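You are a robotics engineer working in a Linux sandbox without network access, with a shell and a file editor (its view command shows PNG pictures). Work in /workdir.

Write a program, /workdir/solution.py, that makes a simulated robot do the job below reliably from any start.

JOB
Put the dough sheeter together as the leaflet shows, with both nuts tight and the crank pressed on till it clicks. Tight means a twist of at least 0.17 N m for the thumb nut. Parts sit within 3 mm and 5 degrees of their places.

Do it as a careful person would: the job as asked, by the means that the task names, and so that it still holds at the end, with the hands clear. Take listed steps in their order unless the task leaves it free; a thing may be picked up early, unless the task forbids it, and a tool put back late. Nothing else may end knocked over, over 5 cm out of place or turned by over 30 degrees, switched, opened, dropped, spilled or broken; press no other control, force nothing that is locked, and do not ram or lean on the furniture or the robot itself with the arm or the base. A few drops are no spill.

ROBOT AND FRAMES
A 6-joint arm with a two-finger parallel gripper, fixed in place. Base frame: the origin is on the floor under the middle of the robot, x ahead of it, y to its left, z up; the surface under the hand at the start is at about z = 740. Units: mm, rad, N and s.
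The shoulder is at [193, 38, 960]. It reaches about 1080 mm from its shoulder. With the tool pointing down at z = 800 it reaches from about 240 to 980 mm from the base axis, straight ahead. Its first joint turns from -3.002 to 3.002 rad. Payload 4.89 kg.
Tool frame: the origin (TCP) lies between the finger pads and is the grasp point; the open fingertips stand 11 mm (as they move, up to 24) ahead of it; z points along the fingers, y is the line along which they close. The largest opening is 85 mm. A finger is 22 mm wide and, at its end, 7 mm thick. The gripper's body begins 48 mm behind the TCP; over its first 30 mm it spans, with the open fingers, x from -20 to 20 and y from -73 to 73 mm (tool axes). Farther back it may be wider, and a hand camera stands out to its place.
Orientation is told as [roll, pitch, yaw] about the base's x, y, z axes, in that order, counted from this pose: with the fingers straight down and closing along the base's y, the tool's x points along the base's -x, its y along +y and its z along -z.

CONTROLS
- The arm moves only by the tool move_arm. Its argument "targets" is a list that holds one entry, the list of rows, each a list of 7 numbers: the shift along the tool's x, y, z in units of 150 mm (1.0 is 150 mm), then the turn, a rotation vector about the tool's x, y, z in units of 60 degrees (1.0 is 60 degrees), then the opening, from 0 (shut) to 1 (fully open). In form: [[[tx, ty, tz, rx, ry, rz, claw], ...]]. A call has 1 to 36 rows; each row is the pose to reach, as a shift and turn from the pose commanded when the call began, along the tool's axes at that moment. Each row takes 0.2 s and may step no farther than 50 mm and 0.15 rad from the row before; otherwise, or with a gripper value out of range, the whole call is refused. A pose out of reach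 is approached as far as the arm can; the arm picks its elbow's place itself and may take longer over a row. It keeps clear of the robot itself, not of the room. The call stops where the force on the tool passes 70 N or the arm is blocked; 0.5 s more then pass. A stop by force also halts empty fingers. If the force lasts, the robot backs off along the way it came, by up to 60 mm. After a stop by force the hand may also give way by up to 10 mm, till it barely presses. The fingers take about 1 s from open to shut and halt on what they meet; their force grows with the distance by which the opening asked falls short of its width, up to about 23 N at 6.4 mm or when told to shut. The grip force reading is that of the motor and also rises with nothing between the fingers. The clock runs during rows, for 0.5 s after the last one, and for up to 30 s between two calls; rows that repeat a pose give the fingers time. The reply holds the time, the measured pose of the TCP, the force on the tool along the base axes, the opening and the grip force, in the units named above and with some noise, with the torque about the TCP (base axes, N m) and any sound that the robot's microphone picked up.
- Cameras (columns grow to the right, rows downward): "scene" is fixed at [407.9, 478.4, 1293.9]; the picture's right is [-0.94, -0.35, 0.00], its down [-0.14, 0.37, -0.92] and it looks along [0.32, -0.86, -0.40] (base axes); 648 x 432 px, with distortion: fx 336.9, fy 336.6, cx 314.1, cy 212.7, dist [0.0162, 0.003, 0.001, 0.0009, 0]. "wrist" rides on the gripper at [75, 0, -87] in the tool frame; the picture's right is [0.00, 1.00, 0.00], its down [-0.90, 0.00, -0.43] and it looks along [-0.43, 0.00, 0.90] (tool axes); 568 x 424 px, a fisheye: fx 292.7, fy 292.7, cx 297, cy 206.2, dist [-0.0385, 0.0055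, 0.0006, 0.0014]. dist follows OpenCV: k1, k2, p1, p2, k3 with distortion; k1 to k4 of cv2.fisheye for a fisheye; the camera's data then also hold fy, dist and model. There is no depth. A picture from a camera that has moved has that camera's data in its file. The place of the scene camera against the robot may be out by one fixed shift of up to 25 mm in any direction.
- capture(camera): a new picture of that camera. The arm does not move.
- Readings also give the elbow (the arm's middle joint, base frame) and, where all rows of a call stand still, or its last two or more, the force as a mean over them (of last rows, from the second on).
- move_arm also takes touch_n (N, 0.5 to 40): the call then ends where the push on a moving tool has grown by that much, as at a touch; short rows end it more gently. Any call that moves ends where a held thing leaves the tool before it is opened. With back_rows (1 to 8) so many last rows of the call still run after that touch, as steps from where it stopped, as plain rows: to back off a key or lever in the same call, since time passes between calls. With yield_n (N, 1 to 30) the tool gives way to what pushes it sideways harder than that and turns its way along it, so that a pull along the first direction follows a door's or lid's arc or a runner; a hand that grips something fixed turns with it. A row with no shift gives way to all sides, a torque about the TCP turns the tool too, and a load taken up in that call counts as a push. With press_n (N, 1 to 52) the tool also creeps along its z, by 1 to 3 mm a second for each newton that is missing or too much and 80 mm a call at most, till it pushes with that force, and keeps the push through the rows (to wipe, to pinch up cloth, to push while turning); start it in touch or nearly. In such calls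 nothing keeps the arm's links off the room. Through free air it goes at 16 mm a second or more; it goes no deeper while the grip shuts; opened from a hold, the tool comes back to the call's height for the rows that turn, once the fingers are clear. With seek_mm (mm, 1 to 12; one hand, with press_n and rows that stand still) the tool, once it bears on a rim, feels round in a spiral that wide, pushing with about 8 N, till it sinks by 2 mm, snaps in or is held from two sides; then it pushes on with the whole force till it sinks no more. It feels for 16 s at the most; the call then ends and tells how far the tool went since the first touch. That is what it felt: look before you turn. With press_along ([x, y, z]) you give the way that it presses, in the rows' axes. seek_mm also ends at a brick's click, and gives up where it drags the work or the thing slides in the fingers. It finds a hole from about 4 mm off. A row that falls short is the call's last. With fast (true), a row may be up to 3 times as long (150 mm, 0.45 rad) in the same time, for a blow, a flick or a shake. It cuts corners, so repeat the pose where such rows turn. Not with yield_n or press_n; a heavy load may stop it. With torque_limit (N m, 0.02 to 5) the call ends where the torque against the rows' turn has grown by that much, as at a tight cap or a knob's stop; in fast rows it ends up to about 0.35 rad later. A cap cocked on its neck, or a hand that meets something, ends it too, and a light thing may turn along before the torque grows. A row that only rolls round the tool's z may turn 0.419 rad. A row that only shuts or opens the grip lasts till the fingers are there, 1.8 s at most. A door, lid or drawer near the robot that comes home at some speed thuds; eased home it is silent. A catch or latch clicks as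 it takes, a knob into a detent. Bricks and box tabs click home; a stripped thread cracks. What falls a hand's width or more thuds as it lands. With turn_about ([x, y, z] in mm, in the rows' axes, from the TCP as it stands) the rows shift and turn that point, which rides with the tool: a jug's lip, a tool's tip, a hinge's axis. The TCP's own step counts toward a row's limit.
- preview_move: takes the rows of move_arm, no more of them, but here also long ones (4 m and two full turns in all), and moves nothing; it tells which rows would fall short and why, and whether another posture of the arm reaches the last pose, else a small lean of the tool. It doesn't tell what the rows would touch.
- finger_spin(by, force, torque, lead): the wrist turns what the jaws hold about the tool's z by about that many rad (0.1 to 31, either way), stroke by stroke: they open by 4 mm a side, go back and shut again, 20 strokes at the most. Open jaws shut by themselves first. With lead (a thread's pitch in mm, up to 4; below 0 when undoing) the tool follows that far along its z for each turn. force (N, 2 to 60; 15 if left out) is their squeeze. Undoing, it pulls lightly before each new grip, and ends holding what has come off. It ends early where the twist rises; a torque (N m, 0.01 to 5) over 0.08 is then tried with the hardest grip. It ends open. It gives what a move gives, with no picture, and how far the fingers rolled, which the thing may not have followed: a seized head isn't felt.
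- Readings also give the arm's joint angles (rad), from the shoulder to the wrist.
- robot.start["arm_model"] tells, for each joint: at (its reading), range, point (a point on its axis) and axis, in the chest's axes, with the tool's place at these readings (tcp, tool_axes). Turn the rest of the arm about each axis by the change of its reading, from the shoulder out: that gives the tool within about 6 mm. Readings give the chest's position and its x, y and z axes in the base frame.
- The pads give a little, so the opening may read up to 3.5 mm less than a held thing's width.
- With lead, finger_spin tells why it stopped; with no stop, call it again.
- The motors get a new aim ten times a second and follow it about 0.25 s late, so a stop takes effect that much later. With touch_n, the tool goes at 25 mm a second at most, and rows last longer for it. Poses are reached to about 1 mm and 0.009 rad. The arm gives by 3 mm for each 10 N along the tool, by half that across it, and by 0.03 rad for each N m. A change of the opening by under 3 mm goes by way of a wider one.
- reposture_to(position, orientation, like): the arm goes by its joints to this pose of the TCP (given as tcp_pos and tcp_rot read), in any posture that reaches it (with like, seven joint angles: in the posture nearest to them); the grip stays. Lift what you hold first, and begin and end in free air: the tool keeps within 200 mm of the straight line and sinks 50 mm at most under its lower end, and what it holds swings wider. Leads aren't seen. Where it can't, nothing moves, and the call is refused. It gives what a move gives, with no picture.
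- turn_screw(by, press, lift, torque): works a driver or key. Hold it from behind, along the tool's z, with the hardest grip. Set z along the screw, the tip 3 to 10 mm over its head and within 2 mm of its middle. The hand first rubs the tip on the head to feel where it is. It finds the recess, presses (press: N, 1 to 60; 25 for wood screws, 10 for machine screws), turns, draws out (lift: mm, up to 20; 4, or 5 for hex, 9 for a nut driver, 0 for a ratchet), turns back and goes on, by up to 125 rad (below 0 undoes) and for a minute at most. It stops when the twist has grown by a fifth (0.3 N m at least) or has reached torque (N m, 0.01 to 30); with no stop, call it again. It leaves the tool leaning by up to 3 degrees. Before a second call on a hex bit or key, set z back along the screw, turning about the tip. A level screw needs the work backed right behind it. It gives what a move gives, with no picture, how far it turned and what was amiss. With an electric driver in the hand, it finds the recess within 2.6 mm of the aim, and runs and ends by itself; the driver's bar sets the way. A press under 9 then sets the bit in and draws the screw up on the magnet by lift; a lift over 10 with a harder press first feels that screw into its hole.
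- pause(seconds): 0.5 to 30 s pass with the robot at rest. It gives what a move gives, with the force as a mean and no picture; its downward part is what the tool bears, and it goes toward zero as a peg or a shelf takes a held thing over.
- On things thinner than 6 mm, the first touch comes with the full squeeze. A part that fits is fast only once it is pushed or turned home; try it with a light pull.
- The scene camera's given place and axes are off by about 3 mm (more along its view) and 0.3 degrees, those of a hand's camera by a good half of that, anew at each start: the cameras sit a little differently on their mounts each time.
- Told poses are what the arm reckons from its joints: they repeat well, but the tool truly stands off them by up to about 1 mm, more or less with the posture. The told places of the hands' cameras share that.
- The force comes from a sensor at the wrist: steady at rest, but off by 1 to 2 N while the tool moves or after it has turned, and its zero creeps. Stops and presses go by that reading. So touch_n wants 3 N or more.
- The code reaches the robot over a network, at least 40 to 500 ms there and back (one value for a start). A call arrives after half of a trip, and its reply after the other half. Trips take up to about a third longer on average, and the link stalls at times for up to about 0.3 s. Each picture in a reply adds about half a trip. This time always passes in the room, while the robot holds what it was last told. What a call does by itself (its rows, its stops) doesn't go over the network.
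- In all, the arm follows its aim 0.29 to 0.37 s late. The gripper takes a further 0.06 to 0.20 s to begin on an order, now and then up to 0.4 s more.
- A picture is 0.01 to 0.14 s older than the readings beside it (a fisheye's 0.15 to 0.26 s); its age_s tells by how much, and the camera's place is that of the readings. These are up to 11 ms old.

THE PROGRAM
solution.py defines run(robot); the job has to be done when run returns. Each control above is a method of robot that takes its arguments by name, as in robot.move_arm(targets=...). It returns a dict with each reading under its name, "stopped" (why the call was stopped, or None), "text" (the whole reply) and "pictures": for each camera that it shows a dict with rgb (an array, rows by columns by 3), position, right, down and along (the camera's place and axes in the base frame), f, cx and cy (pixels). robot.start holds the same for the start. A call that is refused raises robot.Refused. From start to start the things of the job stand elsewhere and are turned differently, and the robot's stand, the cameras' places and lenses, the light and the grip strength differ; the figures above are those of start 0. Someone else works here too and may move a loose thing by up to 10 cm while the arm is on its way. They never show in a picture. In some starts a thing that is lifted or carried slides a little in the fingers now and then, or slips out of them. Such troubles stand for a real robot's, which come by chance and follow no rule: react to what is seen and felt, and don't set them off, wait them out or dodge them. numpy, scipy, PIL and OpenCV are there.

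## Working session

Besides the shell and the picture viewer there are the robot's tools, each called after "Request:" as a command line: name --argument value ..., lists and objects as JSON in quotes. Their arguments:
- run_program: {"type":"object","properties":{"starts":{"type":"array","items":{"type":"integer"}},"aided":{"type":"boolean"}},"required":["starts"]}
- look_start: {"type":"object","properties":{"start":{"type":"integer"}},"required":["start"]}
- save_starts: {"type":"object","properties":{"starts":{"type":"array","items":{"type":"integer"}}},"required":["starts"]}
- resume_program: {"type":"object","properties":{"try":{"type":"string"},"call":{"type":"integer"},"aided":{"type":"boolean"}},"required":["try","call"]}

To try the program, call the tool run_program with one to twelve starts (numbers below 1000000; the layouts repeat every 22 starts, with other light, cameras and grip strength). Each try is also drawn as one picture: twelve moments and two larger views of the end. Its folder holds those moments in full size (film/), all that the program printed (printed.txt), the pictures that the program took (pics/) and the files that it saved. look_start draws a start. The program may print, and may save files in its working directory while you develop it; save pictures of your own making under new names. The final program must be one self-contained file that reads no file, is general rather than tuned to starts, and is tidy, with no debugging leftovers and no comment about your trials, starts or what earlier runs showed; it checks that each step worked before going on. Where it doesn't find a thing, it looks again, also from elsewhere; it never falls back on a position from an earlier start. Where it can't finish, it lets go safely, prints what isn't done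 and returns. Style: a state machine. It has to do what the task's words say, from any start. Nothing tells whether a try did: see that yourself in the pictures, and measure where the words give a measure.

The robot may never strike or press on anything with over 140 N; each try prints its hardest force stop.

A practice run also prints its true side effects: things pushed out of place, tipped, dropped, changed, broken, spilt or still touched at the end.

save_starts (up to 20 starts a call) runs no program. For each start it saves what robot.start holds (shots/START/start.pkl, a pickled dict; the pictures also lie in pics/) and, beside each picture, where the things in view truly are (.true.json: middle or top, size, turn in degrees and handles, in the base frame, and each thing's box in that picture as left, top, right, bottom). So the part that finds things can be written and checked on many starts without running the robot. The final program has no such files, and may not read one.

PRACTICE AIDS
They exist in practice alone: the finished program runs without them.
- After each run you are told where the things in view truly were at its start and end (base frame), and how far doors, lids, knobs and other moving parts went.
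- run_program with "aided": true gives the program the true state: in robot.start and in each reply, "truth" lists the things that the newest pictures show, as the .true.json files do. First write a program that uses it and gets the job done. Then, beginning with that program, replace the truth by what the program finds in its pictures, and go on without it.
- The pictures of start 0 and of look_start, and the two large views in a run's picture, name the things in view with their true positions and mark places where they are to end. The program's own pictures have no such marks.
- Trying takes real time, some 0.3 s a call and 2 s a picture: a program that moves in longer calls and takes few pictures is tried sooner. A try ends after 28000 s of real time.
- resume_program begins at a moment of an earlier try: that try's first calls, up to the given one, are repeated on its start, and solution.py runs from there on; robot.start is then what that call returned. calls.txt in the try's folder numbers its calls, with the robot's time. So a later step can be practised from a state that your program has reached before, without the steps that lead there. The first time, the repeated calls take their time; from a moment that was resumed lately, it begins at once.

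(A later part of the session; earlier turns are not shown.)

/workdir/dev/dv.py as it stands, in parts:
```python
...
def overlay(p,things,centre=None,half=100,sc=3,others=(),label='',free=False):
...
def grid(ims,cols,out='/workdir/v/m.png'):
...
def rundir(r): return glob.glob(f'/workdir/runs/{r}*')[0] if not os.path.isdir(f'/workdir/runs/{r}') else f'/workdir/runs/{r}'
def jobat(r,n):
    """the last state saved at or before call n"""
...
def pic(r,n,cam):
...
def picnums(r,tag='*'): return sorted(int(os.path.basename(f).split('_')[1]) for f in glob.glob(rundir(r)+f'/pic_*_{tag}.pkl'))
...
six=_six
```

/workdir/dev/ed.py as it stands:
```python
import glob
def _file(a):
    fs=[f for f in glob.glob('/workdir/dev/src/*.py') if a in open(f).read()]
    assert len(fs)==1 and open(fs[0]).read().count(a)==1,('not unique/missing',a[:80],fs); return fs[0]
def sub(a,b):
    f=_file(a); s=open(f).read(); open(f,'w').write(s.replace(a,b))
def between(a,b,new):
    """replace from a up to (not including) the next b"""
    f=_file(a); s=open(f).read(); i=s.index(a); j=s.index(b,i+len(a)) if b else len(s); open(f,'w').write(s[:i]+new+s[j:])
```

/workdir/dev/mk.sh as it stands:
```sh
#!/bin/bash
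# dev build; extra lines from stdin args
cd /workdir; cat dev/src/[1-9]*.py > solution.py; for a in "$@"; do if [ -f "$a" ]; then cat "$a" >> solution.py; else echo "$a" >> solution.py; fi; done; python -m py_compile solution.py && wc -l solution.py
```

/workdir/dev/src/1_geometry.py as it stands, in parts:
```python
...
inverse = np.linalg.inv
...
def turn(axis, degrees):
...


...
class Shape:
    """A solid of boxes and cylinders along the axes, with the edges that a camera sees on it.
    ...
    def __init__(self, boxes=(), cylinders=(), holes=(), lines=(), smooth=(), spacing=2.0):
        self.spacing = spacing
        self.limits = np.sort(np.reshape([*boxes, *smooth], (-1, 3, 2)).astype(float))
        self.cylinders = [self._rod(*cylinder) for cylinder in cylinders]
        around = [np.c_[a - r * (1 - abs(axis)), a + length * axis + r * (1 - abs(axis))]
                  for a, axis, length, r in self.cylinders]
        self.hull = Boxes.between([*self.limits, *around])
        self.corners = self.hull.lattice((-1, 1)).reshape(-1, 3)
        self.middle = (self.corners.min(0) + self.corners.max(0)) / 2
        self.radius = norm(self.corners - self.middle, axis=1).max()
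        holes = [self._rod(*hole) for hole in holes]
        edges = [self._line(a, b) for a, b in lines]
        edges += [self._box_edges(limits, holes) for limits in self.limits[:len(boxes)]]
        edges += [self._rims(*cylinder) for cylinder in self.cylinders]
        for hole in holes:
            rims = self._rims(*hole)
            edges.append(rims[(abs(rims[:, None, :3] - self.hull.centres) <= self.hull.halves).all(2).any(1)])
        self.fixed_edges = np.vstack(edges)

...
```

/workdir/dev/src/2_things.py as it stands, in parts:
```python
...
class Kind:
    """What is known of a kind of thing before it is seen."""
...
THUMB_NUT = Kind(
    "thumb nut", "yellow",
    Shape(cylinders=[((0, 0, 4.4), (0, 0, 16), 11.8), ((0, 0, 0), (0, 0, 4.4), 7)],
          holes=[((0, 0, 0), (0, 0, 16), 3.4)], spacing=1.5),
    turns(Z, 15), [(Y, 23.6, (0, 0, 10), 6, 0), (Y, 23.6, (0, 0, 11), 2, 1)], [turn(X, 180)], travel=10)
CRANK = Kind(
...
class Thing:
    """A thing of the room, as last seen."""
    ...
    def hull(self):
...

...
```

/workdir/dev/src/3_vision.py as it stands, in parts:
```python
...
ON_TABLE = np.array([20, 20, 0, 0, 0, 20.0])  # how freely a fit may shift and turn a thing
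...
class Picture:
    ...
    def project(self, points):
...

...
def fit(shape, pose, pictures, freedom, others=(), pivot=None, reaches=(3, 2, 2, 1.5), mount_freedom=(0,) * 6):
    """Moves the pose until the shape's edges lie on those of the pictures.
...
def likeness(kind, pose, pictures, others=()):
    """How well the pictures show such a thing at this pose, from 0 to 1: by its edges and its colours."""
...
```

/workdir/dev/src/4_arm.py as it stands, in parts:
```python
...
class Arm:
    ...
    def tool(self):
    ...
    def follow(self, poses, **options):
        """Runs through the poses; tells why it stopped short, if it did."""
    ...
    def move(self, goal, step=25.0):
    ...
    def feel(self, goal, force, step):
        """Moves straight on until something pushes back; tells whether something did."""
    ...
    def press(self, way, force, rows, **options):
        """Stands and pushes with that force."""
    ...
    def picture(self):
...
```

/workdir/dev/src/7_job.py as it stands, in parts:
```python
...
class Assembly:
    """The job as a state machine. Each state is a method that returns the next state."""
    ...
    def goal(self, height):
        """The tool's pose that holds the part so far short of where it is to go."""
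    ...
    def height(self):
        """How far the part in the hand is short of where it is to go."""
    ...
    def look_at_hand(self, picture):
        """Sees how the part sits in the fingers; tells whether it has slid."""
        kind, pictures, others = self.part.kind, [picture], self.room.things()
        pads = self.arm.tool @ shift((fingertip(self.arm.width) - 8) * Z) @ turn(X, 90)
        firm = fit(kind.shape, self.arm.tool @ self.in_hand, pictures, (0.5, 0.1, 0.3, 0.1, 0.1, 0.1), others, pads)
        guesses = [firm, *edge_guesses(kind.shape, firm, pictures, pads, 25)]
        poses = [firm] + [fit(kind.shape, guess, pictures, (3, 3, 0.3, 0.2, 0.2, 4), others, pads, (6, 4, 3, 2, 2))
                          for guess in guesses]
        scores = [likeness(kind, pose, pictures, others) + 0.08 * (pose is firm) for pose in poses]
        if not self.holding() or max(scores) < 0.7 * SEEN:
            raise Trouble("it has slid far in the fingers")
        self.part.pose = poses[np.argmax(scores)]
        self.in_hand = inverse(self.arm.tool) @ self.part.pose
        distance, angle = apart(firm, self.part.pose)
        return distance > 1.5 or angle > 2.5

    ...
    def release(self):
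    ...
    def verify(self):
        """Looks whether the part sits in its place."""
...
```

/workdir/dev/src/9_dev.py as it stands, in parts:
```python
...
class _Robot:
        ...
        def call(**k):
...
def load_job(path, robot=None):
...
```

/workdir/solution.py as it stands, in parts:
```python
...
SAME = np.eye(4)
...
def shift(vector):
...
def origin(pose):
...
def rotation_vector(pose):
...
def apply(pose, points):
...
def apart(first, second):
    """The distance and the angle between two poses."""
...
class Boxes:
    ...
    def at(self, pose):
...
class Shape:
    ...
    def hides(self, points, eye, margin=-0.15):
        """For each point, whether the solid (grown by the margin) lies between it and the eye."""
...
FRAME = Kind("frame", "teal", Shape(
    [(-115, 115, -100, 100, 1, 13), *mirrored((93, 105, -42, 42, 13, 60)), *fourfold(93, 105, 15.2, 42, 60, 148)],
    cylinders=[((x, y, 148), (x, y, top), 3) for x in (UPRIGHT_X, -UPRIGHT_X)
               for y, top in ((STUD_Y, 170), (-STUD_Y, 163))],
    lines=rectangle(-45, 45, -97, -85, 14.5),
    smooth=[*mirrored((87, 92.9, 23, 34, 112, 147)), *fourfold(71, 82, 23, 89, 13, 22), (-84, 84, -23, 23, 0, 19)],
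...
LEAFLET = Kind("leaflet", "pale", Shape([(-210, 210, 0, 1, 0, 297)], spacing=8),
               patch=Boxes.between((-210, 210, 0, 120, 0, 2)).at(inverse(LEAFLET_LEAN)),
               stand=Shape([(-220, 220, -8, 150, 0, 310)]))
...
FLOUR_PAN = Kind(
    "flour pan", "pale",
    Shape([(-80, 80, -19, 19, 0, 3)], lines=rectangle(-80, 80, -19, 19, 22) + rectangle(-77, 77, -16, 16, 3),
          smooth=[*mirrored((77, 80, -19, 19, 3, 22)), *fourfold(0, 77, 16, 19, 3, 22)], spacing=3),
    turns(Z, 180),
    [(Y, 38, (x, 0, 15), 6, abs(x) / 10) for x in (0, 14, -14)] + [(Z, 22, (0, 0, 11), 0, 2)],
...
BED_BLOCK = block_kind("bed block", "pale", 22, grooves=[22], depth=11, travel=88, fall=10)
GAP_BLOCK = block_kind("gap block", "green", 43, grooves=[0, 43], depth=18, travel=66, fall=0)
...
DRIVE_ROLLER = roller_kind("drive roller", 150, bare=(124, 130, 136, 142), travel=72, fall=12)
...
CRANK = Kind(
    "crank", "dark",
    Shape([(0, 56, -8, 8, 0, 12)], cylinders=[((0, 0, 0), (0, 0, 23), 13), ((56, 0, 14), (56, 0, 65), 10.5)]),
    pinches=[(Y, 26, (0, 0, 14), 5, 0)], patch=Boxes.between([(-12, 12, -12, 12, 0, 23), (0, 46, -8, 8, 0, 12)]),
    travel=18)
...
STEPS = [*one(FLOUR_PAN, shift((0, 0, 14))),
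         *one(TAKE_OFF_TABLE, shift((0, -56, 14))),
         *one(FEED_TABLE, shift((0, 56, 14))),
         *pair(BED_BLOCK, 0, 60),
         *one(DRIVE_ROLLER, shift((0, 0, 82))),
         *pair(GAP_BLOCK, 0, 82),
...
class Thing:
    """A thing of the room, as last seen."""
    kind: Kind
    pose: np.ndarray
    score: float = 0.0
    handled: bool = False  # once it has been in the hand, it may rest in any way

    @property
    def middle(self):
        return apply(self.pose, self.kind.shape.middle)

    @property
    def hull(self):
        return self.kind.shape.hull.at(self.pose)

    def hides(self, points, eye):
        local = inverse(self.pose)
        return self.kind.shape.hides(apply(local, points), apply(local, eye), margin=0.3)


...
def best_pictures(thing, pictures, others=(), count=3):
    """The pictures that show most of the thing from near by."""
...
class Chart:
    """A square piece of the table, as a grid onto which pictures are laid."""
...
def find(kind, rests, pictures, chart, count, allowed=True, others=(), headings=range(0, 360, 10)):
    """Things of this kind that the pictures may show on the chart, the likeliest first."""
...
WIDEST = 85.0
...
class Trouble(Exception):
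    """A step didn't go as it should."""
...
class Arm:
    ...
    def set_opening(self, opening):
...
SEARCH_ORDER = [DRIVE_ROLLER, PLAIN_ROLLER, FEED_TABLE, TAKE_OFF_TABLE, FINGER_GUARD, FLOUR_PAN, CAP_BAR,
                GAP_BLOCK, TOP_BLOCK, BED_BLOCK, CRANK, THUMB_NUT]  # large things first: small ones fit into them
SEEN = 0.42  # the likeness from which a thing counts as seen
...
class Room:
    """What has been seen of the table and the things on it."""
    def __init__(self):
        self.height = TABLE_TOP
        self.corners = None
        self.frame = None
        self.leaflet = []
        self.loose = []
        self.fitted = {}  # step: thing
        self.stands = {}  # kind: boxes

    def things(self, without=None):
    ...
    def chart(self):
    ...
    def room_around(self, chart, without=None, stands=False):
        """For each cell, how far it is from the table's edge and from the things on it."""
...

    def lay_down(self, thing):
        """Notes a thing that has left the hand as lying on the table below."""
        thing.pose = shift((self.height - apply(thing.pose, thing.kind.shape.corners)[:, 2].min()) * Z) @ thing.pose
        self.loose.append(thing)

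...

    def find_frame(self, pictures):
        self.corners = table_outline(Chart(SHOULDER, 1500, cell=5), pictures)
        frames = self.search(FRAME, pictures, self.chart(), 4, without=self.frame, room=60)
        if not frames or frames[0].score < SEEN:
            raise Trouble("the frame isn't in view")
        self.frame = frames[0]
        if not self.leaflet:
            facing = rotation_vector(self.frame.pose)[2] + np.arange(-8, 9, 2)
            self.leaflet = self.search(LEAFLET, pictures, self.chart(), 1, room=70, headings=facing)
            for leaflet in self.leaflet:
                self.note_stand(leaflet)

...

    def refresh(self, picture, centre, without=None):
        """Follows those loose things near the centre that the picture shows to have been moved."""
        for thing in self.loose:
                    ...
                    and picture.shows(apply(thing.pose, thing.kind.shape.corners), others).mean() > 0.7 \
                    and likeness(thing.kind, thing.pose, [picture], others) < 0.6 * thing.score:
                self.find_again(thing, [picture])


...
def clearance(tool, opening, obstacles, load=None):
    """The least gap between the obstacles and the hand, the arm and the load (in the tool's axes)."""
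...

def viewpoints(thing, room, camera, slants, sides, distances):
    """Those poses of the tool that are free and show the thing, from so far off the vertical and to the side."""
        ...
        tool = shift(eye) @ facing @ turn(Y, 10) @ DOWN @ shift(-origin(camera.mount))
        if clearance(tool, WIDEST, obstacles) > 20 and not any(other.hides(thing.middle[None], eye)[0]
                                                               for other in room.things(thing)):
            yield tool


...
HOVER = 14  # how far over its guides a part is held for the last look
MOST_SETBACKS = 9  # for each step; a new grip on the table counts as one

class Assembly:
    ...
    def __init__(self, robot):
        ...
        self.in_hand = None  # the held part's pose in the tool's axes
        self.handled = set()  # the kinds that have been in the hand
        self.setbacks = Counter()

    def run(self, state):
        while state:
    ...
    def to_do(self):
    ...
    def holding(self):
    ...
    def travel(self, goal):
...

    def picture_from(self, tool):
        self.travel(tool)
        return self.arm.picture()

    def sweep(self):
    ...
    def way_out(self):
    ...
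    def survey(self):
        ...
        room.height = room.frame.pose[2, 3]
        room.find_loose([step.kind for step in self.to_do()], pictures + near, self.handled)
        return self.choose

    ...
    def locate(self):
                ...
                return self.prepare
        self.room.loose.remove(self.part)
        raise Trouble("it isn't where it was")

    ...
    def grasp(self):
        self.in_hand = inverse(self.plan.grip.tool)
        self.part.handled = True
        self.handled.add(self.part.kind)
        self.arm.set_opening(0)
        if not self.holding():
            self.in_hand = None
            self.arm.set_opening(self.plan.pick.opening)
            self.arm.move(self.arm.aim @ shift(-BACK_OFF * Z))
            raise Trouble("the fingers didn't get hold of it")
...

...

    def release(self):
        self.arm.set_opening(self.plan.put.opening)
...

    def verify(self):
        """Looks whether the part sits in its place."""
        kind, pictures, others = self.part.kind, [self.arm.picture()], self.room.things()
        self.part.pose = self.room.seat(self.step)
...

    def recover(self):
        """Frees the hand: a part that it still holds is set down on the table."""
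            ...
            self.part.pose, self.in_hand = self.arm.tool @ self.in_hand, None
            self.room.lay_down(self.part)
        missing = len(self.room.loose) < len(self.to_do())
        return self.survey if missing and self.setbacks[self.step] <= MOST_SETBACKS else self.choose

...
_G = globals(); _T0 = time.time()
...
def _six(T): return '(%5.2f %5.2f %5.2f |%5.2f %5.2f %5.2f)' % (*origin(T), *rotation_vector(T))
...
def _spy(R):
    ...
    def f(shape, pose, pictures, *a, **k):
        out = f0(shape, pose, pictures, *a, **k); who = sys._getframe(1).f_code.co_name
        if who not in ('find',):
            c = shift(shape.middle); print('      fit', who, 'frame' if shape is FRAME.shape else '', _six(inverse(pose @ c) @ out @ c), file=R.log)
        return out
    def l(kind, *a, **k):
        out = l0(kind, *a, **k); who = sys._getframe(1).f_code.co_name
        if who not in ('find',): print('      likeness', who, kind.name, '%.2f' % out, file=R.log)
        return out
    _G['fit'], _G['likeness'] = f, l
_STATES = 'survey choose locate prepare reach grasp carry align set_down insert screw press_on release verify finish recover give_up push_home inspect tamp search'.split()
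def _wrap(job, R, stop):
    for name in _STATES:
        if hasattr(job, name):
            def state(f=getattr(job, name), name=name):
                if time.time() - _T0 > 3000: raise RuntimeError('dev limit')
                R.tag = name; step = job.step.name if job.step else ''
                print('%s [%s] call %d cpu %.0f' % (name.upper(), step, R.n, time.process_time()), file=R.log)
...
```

View /workdir/v/m.png

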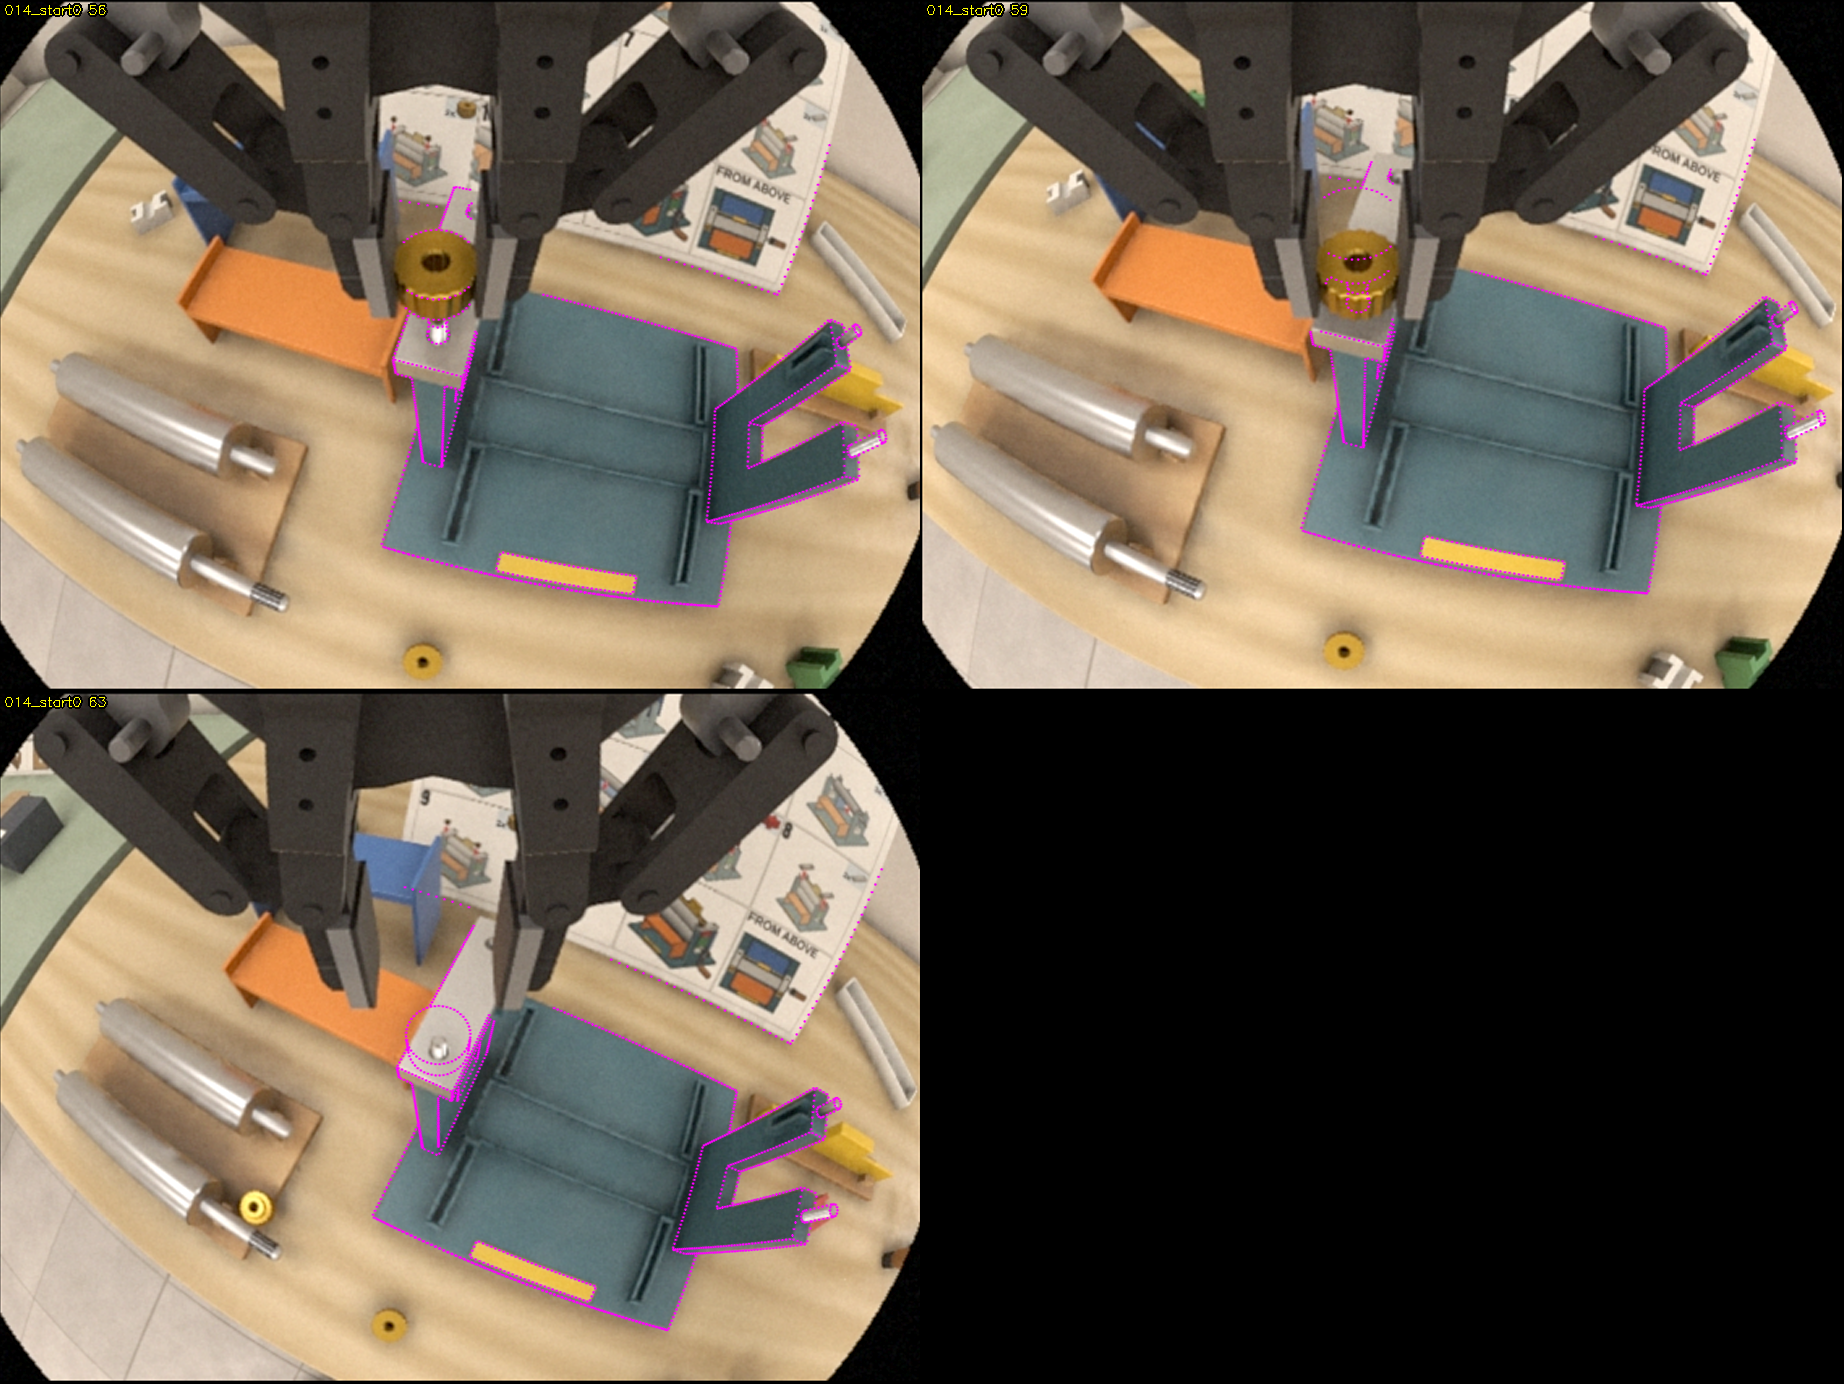

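```bash
cd /workdir/dev; export OMP_NUM_THREADS=1 OPENBLAS_NUM_THREADS=1; cat > t9.py <<'E'
from dv import *
r='014_start0'; j=jobat(r,54); cam=j.arm.camera; print(picnums(r)[-6:])
j=load_job(glob.glob(rundir(r)+'/state_*_grasp.pkl')[0]); j=load_job(sorted(glob.glob(rundir(r)+'/state_*_grasp.pkl'))[-1]); pose=j.part.pose
ins=inverse(j.plan.grip.tool)
P=[pic(r,n,cam) for n in picnums(r,'survey')[-6:]+picnums(r)[-5:-3]]; H=[pic(r,n,cam) for n in (56,59)]
for rad in (11,11.25,11.5,11.8):
  for top in (15,16):
    sh=Shape(cylinders=[((0,0,4),(0,0,top),rad),((0,0,0),(0,0,4),7)],holes=[((0,0,0),(0,0,top),3.6)],spacing=1.5); k=Kind('n','yellow',sh)
    q=fit(sh,pose,P,ON_TABLE,[j.room.frame]); g=H[0].tool@ins; h=fit(sh,g,H[:1],(3,.3,3,.1,.1,.1),reaches=(5,4,3,2,2))
    print(rad,top,six(inverse(pose)@q)[:19],'%.2f'%likeness(k,q,P,[j.room.frame]),six(inverse(g)@h)[:19],'%.2f'%likeness(k,h,H[:1]))
ims=[overlay(H[0],[Thing(THUMB_NUT,H[0].tool@ins)],half=45,sc=6),overlay(P[-1],[Thing(THUMB_NUT,pose)],half=45,sc=6)]
p=pic(r,63,cam); ims.append(overlay(p,[],centre=p.project(np.array([533,-218,758.])),half=22.5,sc=12))
grid(ims,3)
E
python t9.py
```

```text
[47, 49, 51, 56, 59, 63]
11 15 (-0.02  0.21  0.00  0.62 (-0.08  0.00  1.75  0.45
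11 16 (-0.20 -0.12  0.00  0.64 ( 0.10  0.05  1.06  0.37
11.25 15 (-0.16  0.22  0.00  0.68 ( 0.20  0.11  2.76  0.63
11.25 16 (-0.24 -0.04  0.00  0.67 ( 0.40  0.16  2.13  0.52
11.5 15 (-0.24  0.26  0.00  0.70 (-0.19  0.03  2.33  0.62
11.5 16 (-0.16 -0.02  0.00  0.71 ( 0.02  0.06  1.56  0.51
11.8 15 (-0.34  0.25  0.00  0.72 (-0.67 -0.12  1.54  0.51
11.8 16 ( 0.00  0.05  0.00  0.70 (-0.61 -0.13  0.67  0.46
```

View /workdir/v/m.png

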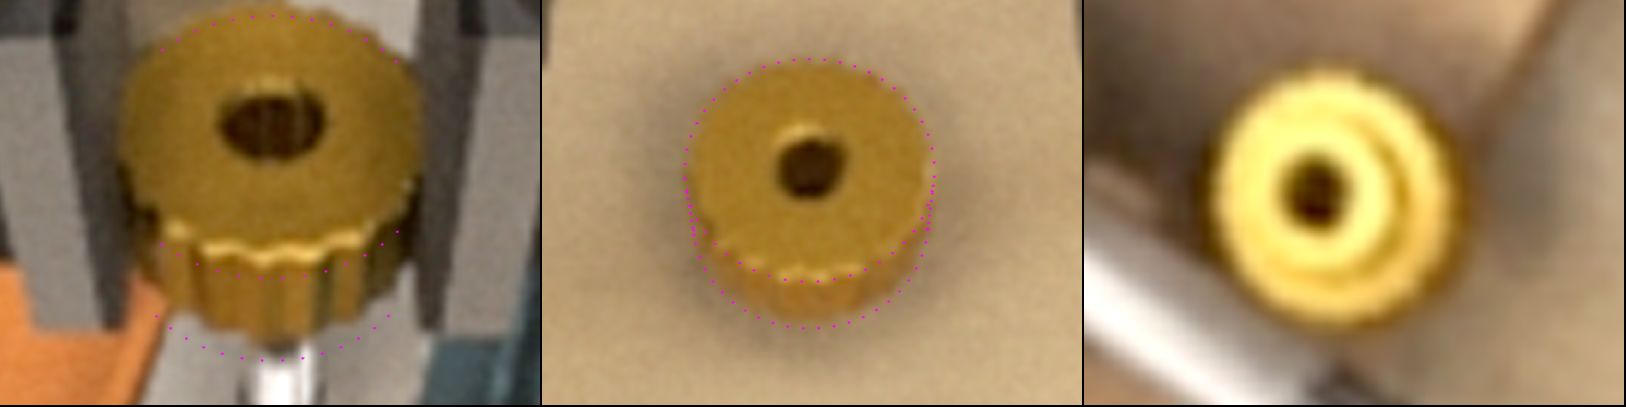

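```bash
cd /workdir/dev; export OMP_NUM_THREADS=1 OPENBLAS_NUM_THREADS=1; python - <<'E'
from ed import *
sub("edges.append(rims[(abs(rims[:, None, :3] - self.hull.centres) <= self.hull.halves).all(2).any(1)])","edges.append(rims[(abs(rims[:, None, :3] - self.hull.centres) < self.hull.halves + 0.01).all(2).any(1)])")
sub("[((0, 0, 4.4), (0, 0, 16), 11.8), ((0, 0, 0), (0, 0, 4.4), 7)]","[((0, 0, 5), (0, 0, 16), 11.4), ((0, 0, 0), (0, 0, 5), 7)]")
sub("[(Y, 23.6, (0, 0, 10), 6, 0), (Y, 23.6, (0, 0, 11), 2, 1)]","[(Y, 23, (0, 0, 10), 6, 0), (Y, 23, (0, 0, 11), 2, 1)]")
sub("(0.5, 0.1, 0.3, 0.1, 0.1, 0.1), others, pads)","(0.5, 0.1, 0.3, 0.1, 0.1, 0.1), others, pads, (5, 4, 3, 2, 2))")
E
sed -i 's/(0,0,4)/(0,0,5)/g; s/,3.6)/,3.4)/; s/(15,16)/(16,)/' t9.py; python t9.py
cat > x1.py <<'E'
RESUME='/workdir/runs/014_start0/state_055_align.pkl'
def screw(self):
    a = self.arm
    a.move(self.goal(16)); a.feel(self.goal(0), 3, 1); print('height', self.height())
    a.picture()
    a.press(-Z, 8, 5); print('pressed', self.height())
    room=a.reply["joints allow a turn about the tool's z of"]; print(room)
    a.follow([a.aim @ turn(Z, k * 10) for k in range(1, 11)], press_n=6); print('turned', self.height())
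    a.picture()
    for k in range(4):
        s = a.call('finger_spin', by=25, force=15, torque=0.25, lead=1); print(self.height())
        if s: break
    a.picture()
    self.release(); self.verify()
Assembly.screw = screw
MOST_SETBACKS = -3
E
./mk.sh dev/x1.py
```

```text
[47, 49, 51, 56, 59, 63]
11 16 ( 0.03 -0.07  0.00  0.64 ( 0.29  0.13  1.57  0.48
11.25 16 (-0.05 -0.07  0.00  0.69 ( 0.29  0.15  2.04  0.62
11.5 16 (-0.11 -0.05  0.00  0.72 (-0.17  0.03  1.38  0.64
11.8 16 (-0.05 -0.00  0.00  0.73 (-0.81 -0.22  0.48  0.55
1483 solution.py
```

Request:
resume_program --try "014_start0" --call 55

```text
start 0: the program ran to its end; ended at 301 s after 14 calls; force stops 0; side effects: none; picture: runs/015_start0/film.png
truly, at the start (base frame, mm): feed table middle [756.0, -345.0, 789.0], turned -127.0 degrees; take-off table middle [663.0, -314.0, 772.0], turned -137.0 degrees; flour pan middle [441.0, -848.0, 751.0], turned -174.0 degrees; bed block middle [878.0, -218.0, 751.0], turned -4.0 degrees; bed block middle [271.0, -442.0, 751.0], turned 109.0 degrees; gap block middle [878.0, -363.0, 761.0], turned 41.0 degrees; gap block middle [223.0, -497.0, 761.0], turned -96.0 degrees; top block middle [350.0, -623.0, 750.0], turned 172.0 degrees; top block middle [152.0, -543.0, 750.0], turned -11.0 degrees; plain roller middle [656.0, -180.0, 774.0], turned -44.0 degrees; drive roller middle [592.0, -138.0, 774.0], turned -34.0 degrees; finger guard middle [391.0, -669.0, 776.0], turned -136.0 degrees; cap bar middle [166.0, -607.0, 746.0], turned 131.0 degrees; cap bar middle [109.0, -691.0, 746.0], turned 59.0 degrees; thumb nut middle [430.0, -279.0, 748.0], turned -2.0 degrees; thumb nut middle [332.0, -542.0, 748.0], turned -139.0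 degrees
truly, at the end (base frame, mm): feed table middle [756.0, -345.0, 789.0], turned -127.0 degrees; take-off table middle [663.0, -314.0, 772.0], turned -137.0 degrees; flour pan middle [441.0, -848.0, 751.0], turned -174.0 degrees; bed block middle [878.0, -218.0, 751.0], turned -4.0 degrees; bed block middle [271.0, -442.0, 751.0], turned 109.0 degrees; gap block middle [878.0, -363.0, 761.0], turned 41.0 degrees; gap block middle [223.0, -497.0, 761.0], turned -96.0 degrees; top block middle [350.0, -623.0, 750.0], turned 172.0 degrees; top block middle [152.0, -543.0, 750.0], turned -11.0 degrees; plain roller middle [656.0, -180.0, 774.0], turned -44.0 degrees; drive roller middle [592.0, -138.0, 774.0], turned -34.0 degrees; finger guard middle [391.0, -669.0, 776.0], turned -136.0 degrees; cap bar middle [565.0, -376.0, 894.0], turned -135.0 degrees; cap bar middle [109.0, -691.0, 746.0], turned 59.0 degrees; thumb nut middle [430.0, -279.0, 748.0], turned -2.0 degrees; thumb nut middle [544.0, -355.0, 908.0], turned -121.0 degrees
height 6.0591940134754685
pressed 6.059245709717795
[3.316, -2.618]
turned 5.4582547445778005
3.2587479884435178
1.8588162972713085
1.658721751333567
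```

```bash
cd /workdir/runs; cut -c1-330 015_start0/log.txt
```

```text
ALIGN [left thumb nut] call 55 cpu 0
      fit look_at_hand  (-0.92  0.04  0.03 | 0.00  0.01 -0.00)
      fit look_at_hand  ( 0.05  0.03  0.63 | 0.00  1.70 -0.00)
      fit look_at_hand  ( 0.05  0.03  0.63 | 0.00  1.70 -0.00)
      fit look_at_hand  (-0.98  0.08 -0.87 |-0.00  2.45  0.00)
      likeness look_at_hand thumb nut 0.63
      likeness look_at_hand thumb nut 0.68
      likeness look_at_hand thumb nut 0.68
      likeness look_at_hand thumb nut 0.55
      fit align frame (-0.16  0.10 -0.01 |-0.00  0.00  0.03)
SCREW [left thumb nut] call 56 cpu 1
    #57 t133 move_a2  p[-99.2 -30.2 203.8] F[ 0.2  1.6 -0.7] M[-0.21 -0.02  0.05] w22.2 g23  
    #58 t136 move_a16 {'touch_n': 3} p[-98.7 -30.3 194. ] F[-0.5  0.2  0.4] M[-0.03 -0.11 -0.02] w22.2 g23 row 12: touch 
    #60 t138 move_a5 {'press_n': 8, 'press_along': [0.0, 0.0, 1.0]} p[-98.7 -30.4 194. ] F[-1.  -1.1  7.1] M[-0.11 -0.13  0.01] w21.8 g23  
    #61 t140 move_a10 {'press_n': 6} p[-100.1  -29.1  193.4] F[-4.5 -0.4  6.8] M[ 0.31  0.31 -0.13] w21.8 g23  
    #63 t202 finger {'by': 25, 'force': 15, 'torque': 0.25, 'lead': 1} p[-98.9 -29.1 191.2] F[-0.1 -3.6 -0.5] M[ 0.49  0.21 -0.18] w34.3 g0  fingers rolled: 16.93 / strokes: 6
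    #64 t264 finger {'by': 25, 'force': 15, 'torque': 0.25, 'lead': 1} p[-99.  -29.5 189.8] F[ 0.4 -2.8 -0.9] M[ 0.37  0.24 -0.18] w34.3 g0  fingers rolled: 15.708 / strokes: 6
    #65 t298 finger {'by': 25, 'force': 15, 'torque': 0.25, 'lead': 1} p[-99.1 -29.3 189.6] F[-0.1 -0.8 -0.2] M[ 0.1   0.06 -0.04] w34.3 g0 the twist at the wrist rose to the torque asked for fingers rolled: 3.526 / strokes: 4
RELEASE [left thumb nut] call 66 cpu 1
    #67 t299 move_a3  p[-99.1 -29.3 189.6] F[-0.2 -0.5  0.2] M[ 0.04  0.04 -0.04] w33.1 g0  
    #68 t301 move_a6  p[-99.3 -30.1 234.7] F[ 0.3 -1.6 -0.2] M[ 0.22  0.11 -0.03] w33.1 g0  
VERIFY [left thumb nut] call 68 cpu 1
      fit verify  ( 0.06 -0.22 -0.32 | 0.16 -0.01  0.00)
      likeness verify thumb nut 0.62
END mount ( 0.00 -0.00  0.00 | 0.00 -0.00  0.00) calls 69 cpu 1 wall 261 left 15
```

```bash
cd /workdir/dev; export OMP_NUM_THREADS=1 OPENBLAS_NUM_THREADS=1; python - <<'E'
from ed import *
sub("    handled: bool = False  # once it has been in the hand, it may rest in any way\n","    handled: bool = False\n    upset: bool = False  # whether it has fallen or been knocked, so that it may rest in any way\n")
between("    def lay_down(self","    def find_frame(",'''    def note_fallen(self, thing):
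        """Takes a thing that has fallen to lie on the table below."""
        thing.pose = shift((self.height - apply(thing.pose, thing.kind.shape.corners)[:, 2].min()) * Z) @ thing.pose
        thing.upset = True
        self.loose.append(thing)

    def note_stand(self, thing):
        if thing.kind.stand and not thing.handled:
            self.stands[thing.kind] = thing.kind.stand.hull.at(thing.pose)

    def search(self, thing, pictures, chart, count, room=5, **limits):
        """Where on the chart the thing may be, the likeliest place first."""
        rests = [shift(self.height * Z) @ rest for rest in thing.kind.rests]
        if not thing.upset:
            rests = [shift(-thing.middle * (1, 1, 0)) @ thing.pose] if thing.handled else rests[:1]
        allowed = self.room_around(chart, thing) > room
        return find(thing.kind, rests, pictures, chart, count, allowed, self.things(thing), **limits)

''')
between("        frames = self.search(FRAME","    def refresh(",'''        frames = self.search(self.frame or Thing(FRAME, SAME), pictures, self.chart(), 4, room=60)
        if not frames or frames[0].score < SEEN:
            raise Trouble("the frame isn't in view")
        self.frame = frames[0]
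        if not self.leaflet:
            facing = rotation_vector(self.frame.pose)[2] + np.arange(-8, 9, 2)
            self.leaflet = self.search(Thing(LEAFLET, SAME), pictures, self.chart(), 1, room=70, headings=facing)
            for leaflet in self.leaflet:
                self.note_stand(leaflet)

    def find_loose(self, pictures):
        """Looks all over the table for the things that are missing or no longer where they were."""
        for thing in list(self.loose):
            if not self.still_there(thing, best_pictures(thing, pictures, self.things(thing))):
                self.note_missing(thing)
        for thing in sorted(self.missing, key=lambda thing: (thing.upset, SEARCH_ORDER.index(thing.kind))):
            found = self.search(thing, pictures, self.chart(), 3)
            if found and found[0].score > 0.8 * SEEN:
                thing.pose, thing.score = found[0].pose, found[0].score
                self.missing.remove(thing)
                self.loose.append(thing)
                self.note_stand(thing)

    def note_missing(self, thing):
        self.loose.remove(thing)
        self.missing.append(thing)

    def still_there(self, thing, pictures):
        others = self.things(thing)
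        pose = fit(thing.kind.shape, thing.pose, pictures, ON_TABLE, others)
        return likeness(thing.kind, pose, pictures, others) > 0.8 * SEEN

    def find_again(self, thing, pictures):
        """Looks for a thing round the place where it was; tells whether it is there."""
        kind, others = thing.kind, self.things(thing)
        found = self.search(thing, pictures, Chart(thing.middle, 130 + kind.shape.radius), 2)
        poses = [fit(kind.shape, thing.pose, pictures, ON_TABLE, others)]
        poses += [guess.pose for guess in found if guess.score > 0.8 * SEEN]
        scores = [likeness(kind, pose, pictures, others) for pose in poses]
        if max(scores) > SEEN:
            thing.pose, thing.score = poses[np.argmax(scores)], max(scores)
            self.note_stand(thing)
        return max(scores) > SEEN

    def find_in_guides(self, step, pictures):
        """The step's part as it is seen in or over its seat, or None."""
        kind, seat, others = step.kind, self.seat(step), self.things(self.fitted.get(step))
        guesses = [seat @ shift(height * Z) for height in np.arange(0, kind.travel + 6, 5)]
        poses = [fit(kind.shape, guess, pictures, (0.3, 0.3, 1, 0.4, 0.4, 0.4), others,
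                     guess @ shift(kind.shape.middle), (4, 3, 2, 2)) for guess in guesses]
        scores = [likeness(kind, pose, pictures, others) + 0.04 * (pose is poses[0]) for pose in poses]
        return poses[np.argmax(scores)] if max(scores) > 0.8 * SEEN else None

''')
sub("        self.loose = []\n        self.fitted","        self.missing = [Thing(step.kind, SAME) for step in STEPS]\n        self.loose = []\n        self.fitted")
sub("""                    and likeness(thing.kind, thing.pose, [picture], others) < 0.6 * thing.score:""","""                    and not self.still_there(thing, [picture]):""")
sub("        self.handled = set()  # the kinds that have been in the hand\n","")
sub("room.find_loose([step.kind for step in self.to_do()], pictures + near, self.handled)","room.find_loose(pictures + near)")
sub("""        self.room.loose.remove(self.part)
        raise Trouble("it isn't where""","""        self.room.note_missing(self.part)
        raise Trouble("it isn't where""")
between("        self.part.handled = True\n","            self.arm.set_opening(self.plan.pick.opening)",'''        self.arm.set_opening(0)
        self.part.handled, self.part.upset = True, not self.holding()
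        if self.part.upset:
            self.in_hand = None
''')
sub("self.room.lay_down(self.part)","self.room.note_fallen(self.part)")
sub("""        missing = len(self.room.loose) < len(self.to_do())
        return self.survey if missing and""","""        return self.survey if self.room.missing and""")
between("    def screw(self):","    def release(self):",'''    def screw(self):
        """Sets the nut on the tip of its stud and starts the thread."""
        self.arm.move(self.goal(THUMB_NUT.travel + 5))
        self.arm.feel(self.goal(0), 3, 1)
        if self.holding() and self.height() > THREAD + 1.5:
            self.arm.press(-Z, 8, 3, seek_mm=3)
        if not self.holding() or abs(self.height() - THREAD) > 2.8:
            raise Trouble("it didn't go onto its stud")
        squarely = shift(THREAD * Z) @ self.plan.put.part @ self.plan.grip.tool
        if apart(self.arm.tool, squarely)[0] > 1.2:
            self.arm.set_opening(self.plan.put.opening + 4)
            self.arm.move(squarely)
            self.arm.set_opening(0)
        self.arm.follow([self.arm.aim @ turn(Z, angle) for angle in range(10, 100, 10)], press_n=5)
        return self.tighten

    def tighten(self):
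        """Turns the nut down, stroke by stroke, till it is tight."""
        for _ in range(7):
            if "torque asked" in (self.arm.call("finger_spin", by=25, torque=NUT_TORQUE, lead=1) or ""):
                break
        else:
            self.flaws.append(f"the {self.step.name} isn't tight")
        return self.release

    def press_on(self):
        return None

''')
sub("        self.setbacks = Counter()\n","        self.setbacks = Counter()\n        self.flaws = []\n")
sub("MOST_SETBACKS = 9","THREAD = 5.7  # how far a nut has to be screwed down\nNUT_TORQUE = 0.25  # N m; 0.17 are asked for\nMOST_SETBACKS = 9")
between("        kind, pictures, others = self.part.kind, [self.arm.picture()]","    def recover(",'''        seat = self.part.pose = self.room.seat(self.step)
        views = [self.arm.aim] if in_sight(self.part, self.arm.aim, self.room, self.arm.camera) else []
        views += viewpoints(self.part, self.room, self.arm.camera, (35, 22), (70, -70, 0), [270])
        pictures, pose = [], None
        for view in views[:3]:
            pictures.append(self.picture_from(view))
            pose = self.room.find_in_guides(self.step, pictures)
            if pose is not None and np.less(apart(pose, seat), (2.7, 4.5)).all():
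                self.room.fitted[self.step] = self.part
                return self.choose
        if pose is None:
            self.room.note_fallen(self.part)
        else:
            self.part.pose = pose
            self.room.loose.append(self.part)
        raise Trouble("it isn't in its place")

''')
sub("""    def picture_from(self, tool):
        self.travel(tool)
""","""    def picture_from(self, tool):
        if tool is not self.arm.aim:
            self.travel(tool)
""")
sub("""        if clearance(tool, WIDEST, obstacles) > 20 and not any(other.hides(thing.middle[None], eye)[0]
                                                               for other in room.things(thing)):""","""        if clearance(tool, WIDEST, obstacles) > 20 and in_sight(thing, tool, room, camera):""")
sub("def viewpoints(thing",'''def in_sight(thing, tool, room, camera):
    return not any(other.hides(thing.middle[None], origin(tool @ camera.mount))[0] for other in room.things(thing))


def viewpoints(thing''')
sub("_STATES = 'survey","_STATES = 'tighten examine survey")
sub("if who not in ('find',):\n","if who not in ('find', 'find_in_guides', 'still_there'):\n")
sub("if who not in ('find',): print","if who not in ('find', 'find_in_guides'): print")
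sub("    _G['fit'], _G['likeness'] = f, l\n","""    _G['fit'], _G['likeness'] = f, l
    g0 = Room.find_in_guides
    def g(self, step, pictures):
        out = g0(self, step, pictures)
        print('      guides', step.name, None if out is None else (_six(inverse(self.seat(step)) @ out), '%.2f' % l0(step.kind, out, pictures, self.things(self.fitted.get(step)))), file=R.log)
        return out
    Room.find_in_guides = g
""")
E
cat > x1.py <<'E'
_run = run
def run(robot):
    global STOP
    if abs(robot.start['tcp_pos'][0] - 323.9) < 1:
        STEPS.sort(key=lambda s: s.kind not in (BED_BLOCK, DRIVE_ROLLER, GAP_BLOCK, CRANK))
        STOP = lambda job, name: job.step.kind is FLOUR_PAN
    _run(robot)
def press_on(self):
    a = self.arm; w = self.way_out()
    a.move(self.goal(24)); a.feel(self.goal(-5), 4, 1); print('height %.1f' % self.height())
    a.picture()
    a.press(-w, 10, 3, seek_mm=3); print('height %.1f' % self.height())
    for f in (15, 20, 30, 40):
        a.press(-w, f, 8); print(f, 'height %.1f' % self.height(), a.reply.get('heard'))
        if a.reply.get('heard') or not self.holding(): break
    a.picture()
    self.release(); a.picture()
    for v in list(viewpoints(self.part, self.room, self.arm.camera, (35, 10), (0, 70), [270]))[:3]: self.picture_from(v)
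Assembly.press_on = press_on
MOST_SETBACKS = 4
E
cat > t10.py <<'E'
from dv import *
r='014_start14'; j=jobat(r,33); P=[pic(r,n,j.arm.camera) for n in picnums(r,'survey') if n<34]; room=Room(); t=time.time(); room.find_frame(P); room.find_loose(P); print([(t.kind.name[:5],round(float(t.score),2)) for t in room.loose],room.missing,time.time()-t)
r='013_start0'
for n in picnums(r,'verify'):
    j=load_job(glob.glob(rundir(r)+'/state_%03d_verify.pkl'%(n-1))[0]); q=j.room.find_in_guides(j.step,[pic(r,n,j.arm.camera)]); print(j.step.name,q is not None and six(inverse(j.room.seat(j.step))@q))
E
python t10.py; ./mk.sh dev/x1.py; python -m pyflakes ../solution.py 2>&1 | head
```

```text
[('drive', 0.61), ('plain', 0.71), ('feed ', 0.65), ('take-', 0.62), ('finge', 0.6), ('flour', 0.48), ('cap b', 0.71), ('cap b', 0.7), ('gap b', 0.71), ('gap b', 0.67), ('top b', 0.71), ('top b', 0.63), ('bed b', 0.74), ('bed b', 0.68), ('crank', 0.66), ('thumb', 0.75), ('thumb', 0.74)] [] 36.49398732185364
flour pan ( 0.12  0.23  0.29 |-0.07 -0.03 -0.23)
take-off table ( 0.46 -0.40  0.24 | 0.18 -0.01 -0.38)
feed table ( 0.33 -0.04 -0.06 | 0.14 -0.25  0.34)
left bed block False
right bed block False
drive roller (-0.03  0.09  0.58 |-0.00 -0.00 -0.06)
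1552 solution.py
python3.13: No module named pyflakes
```

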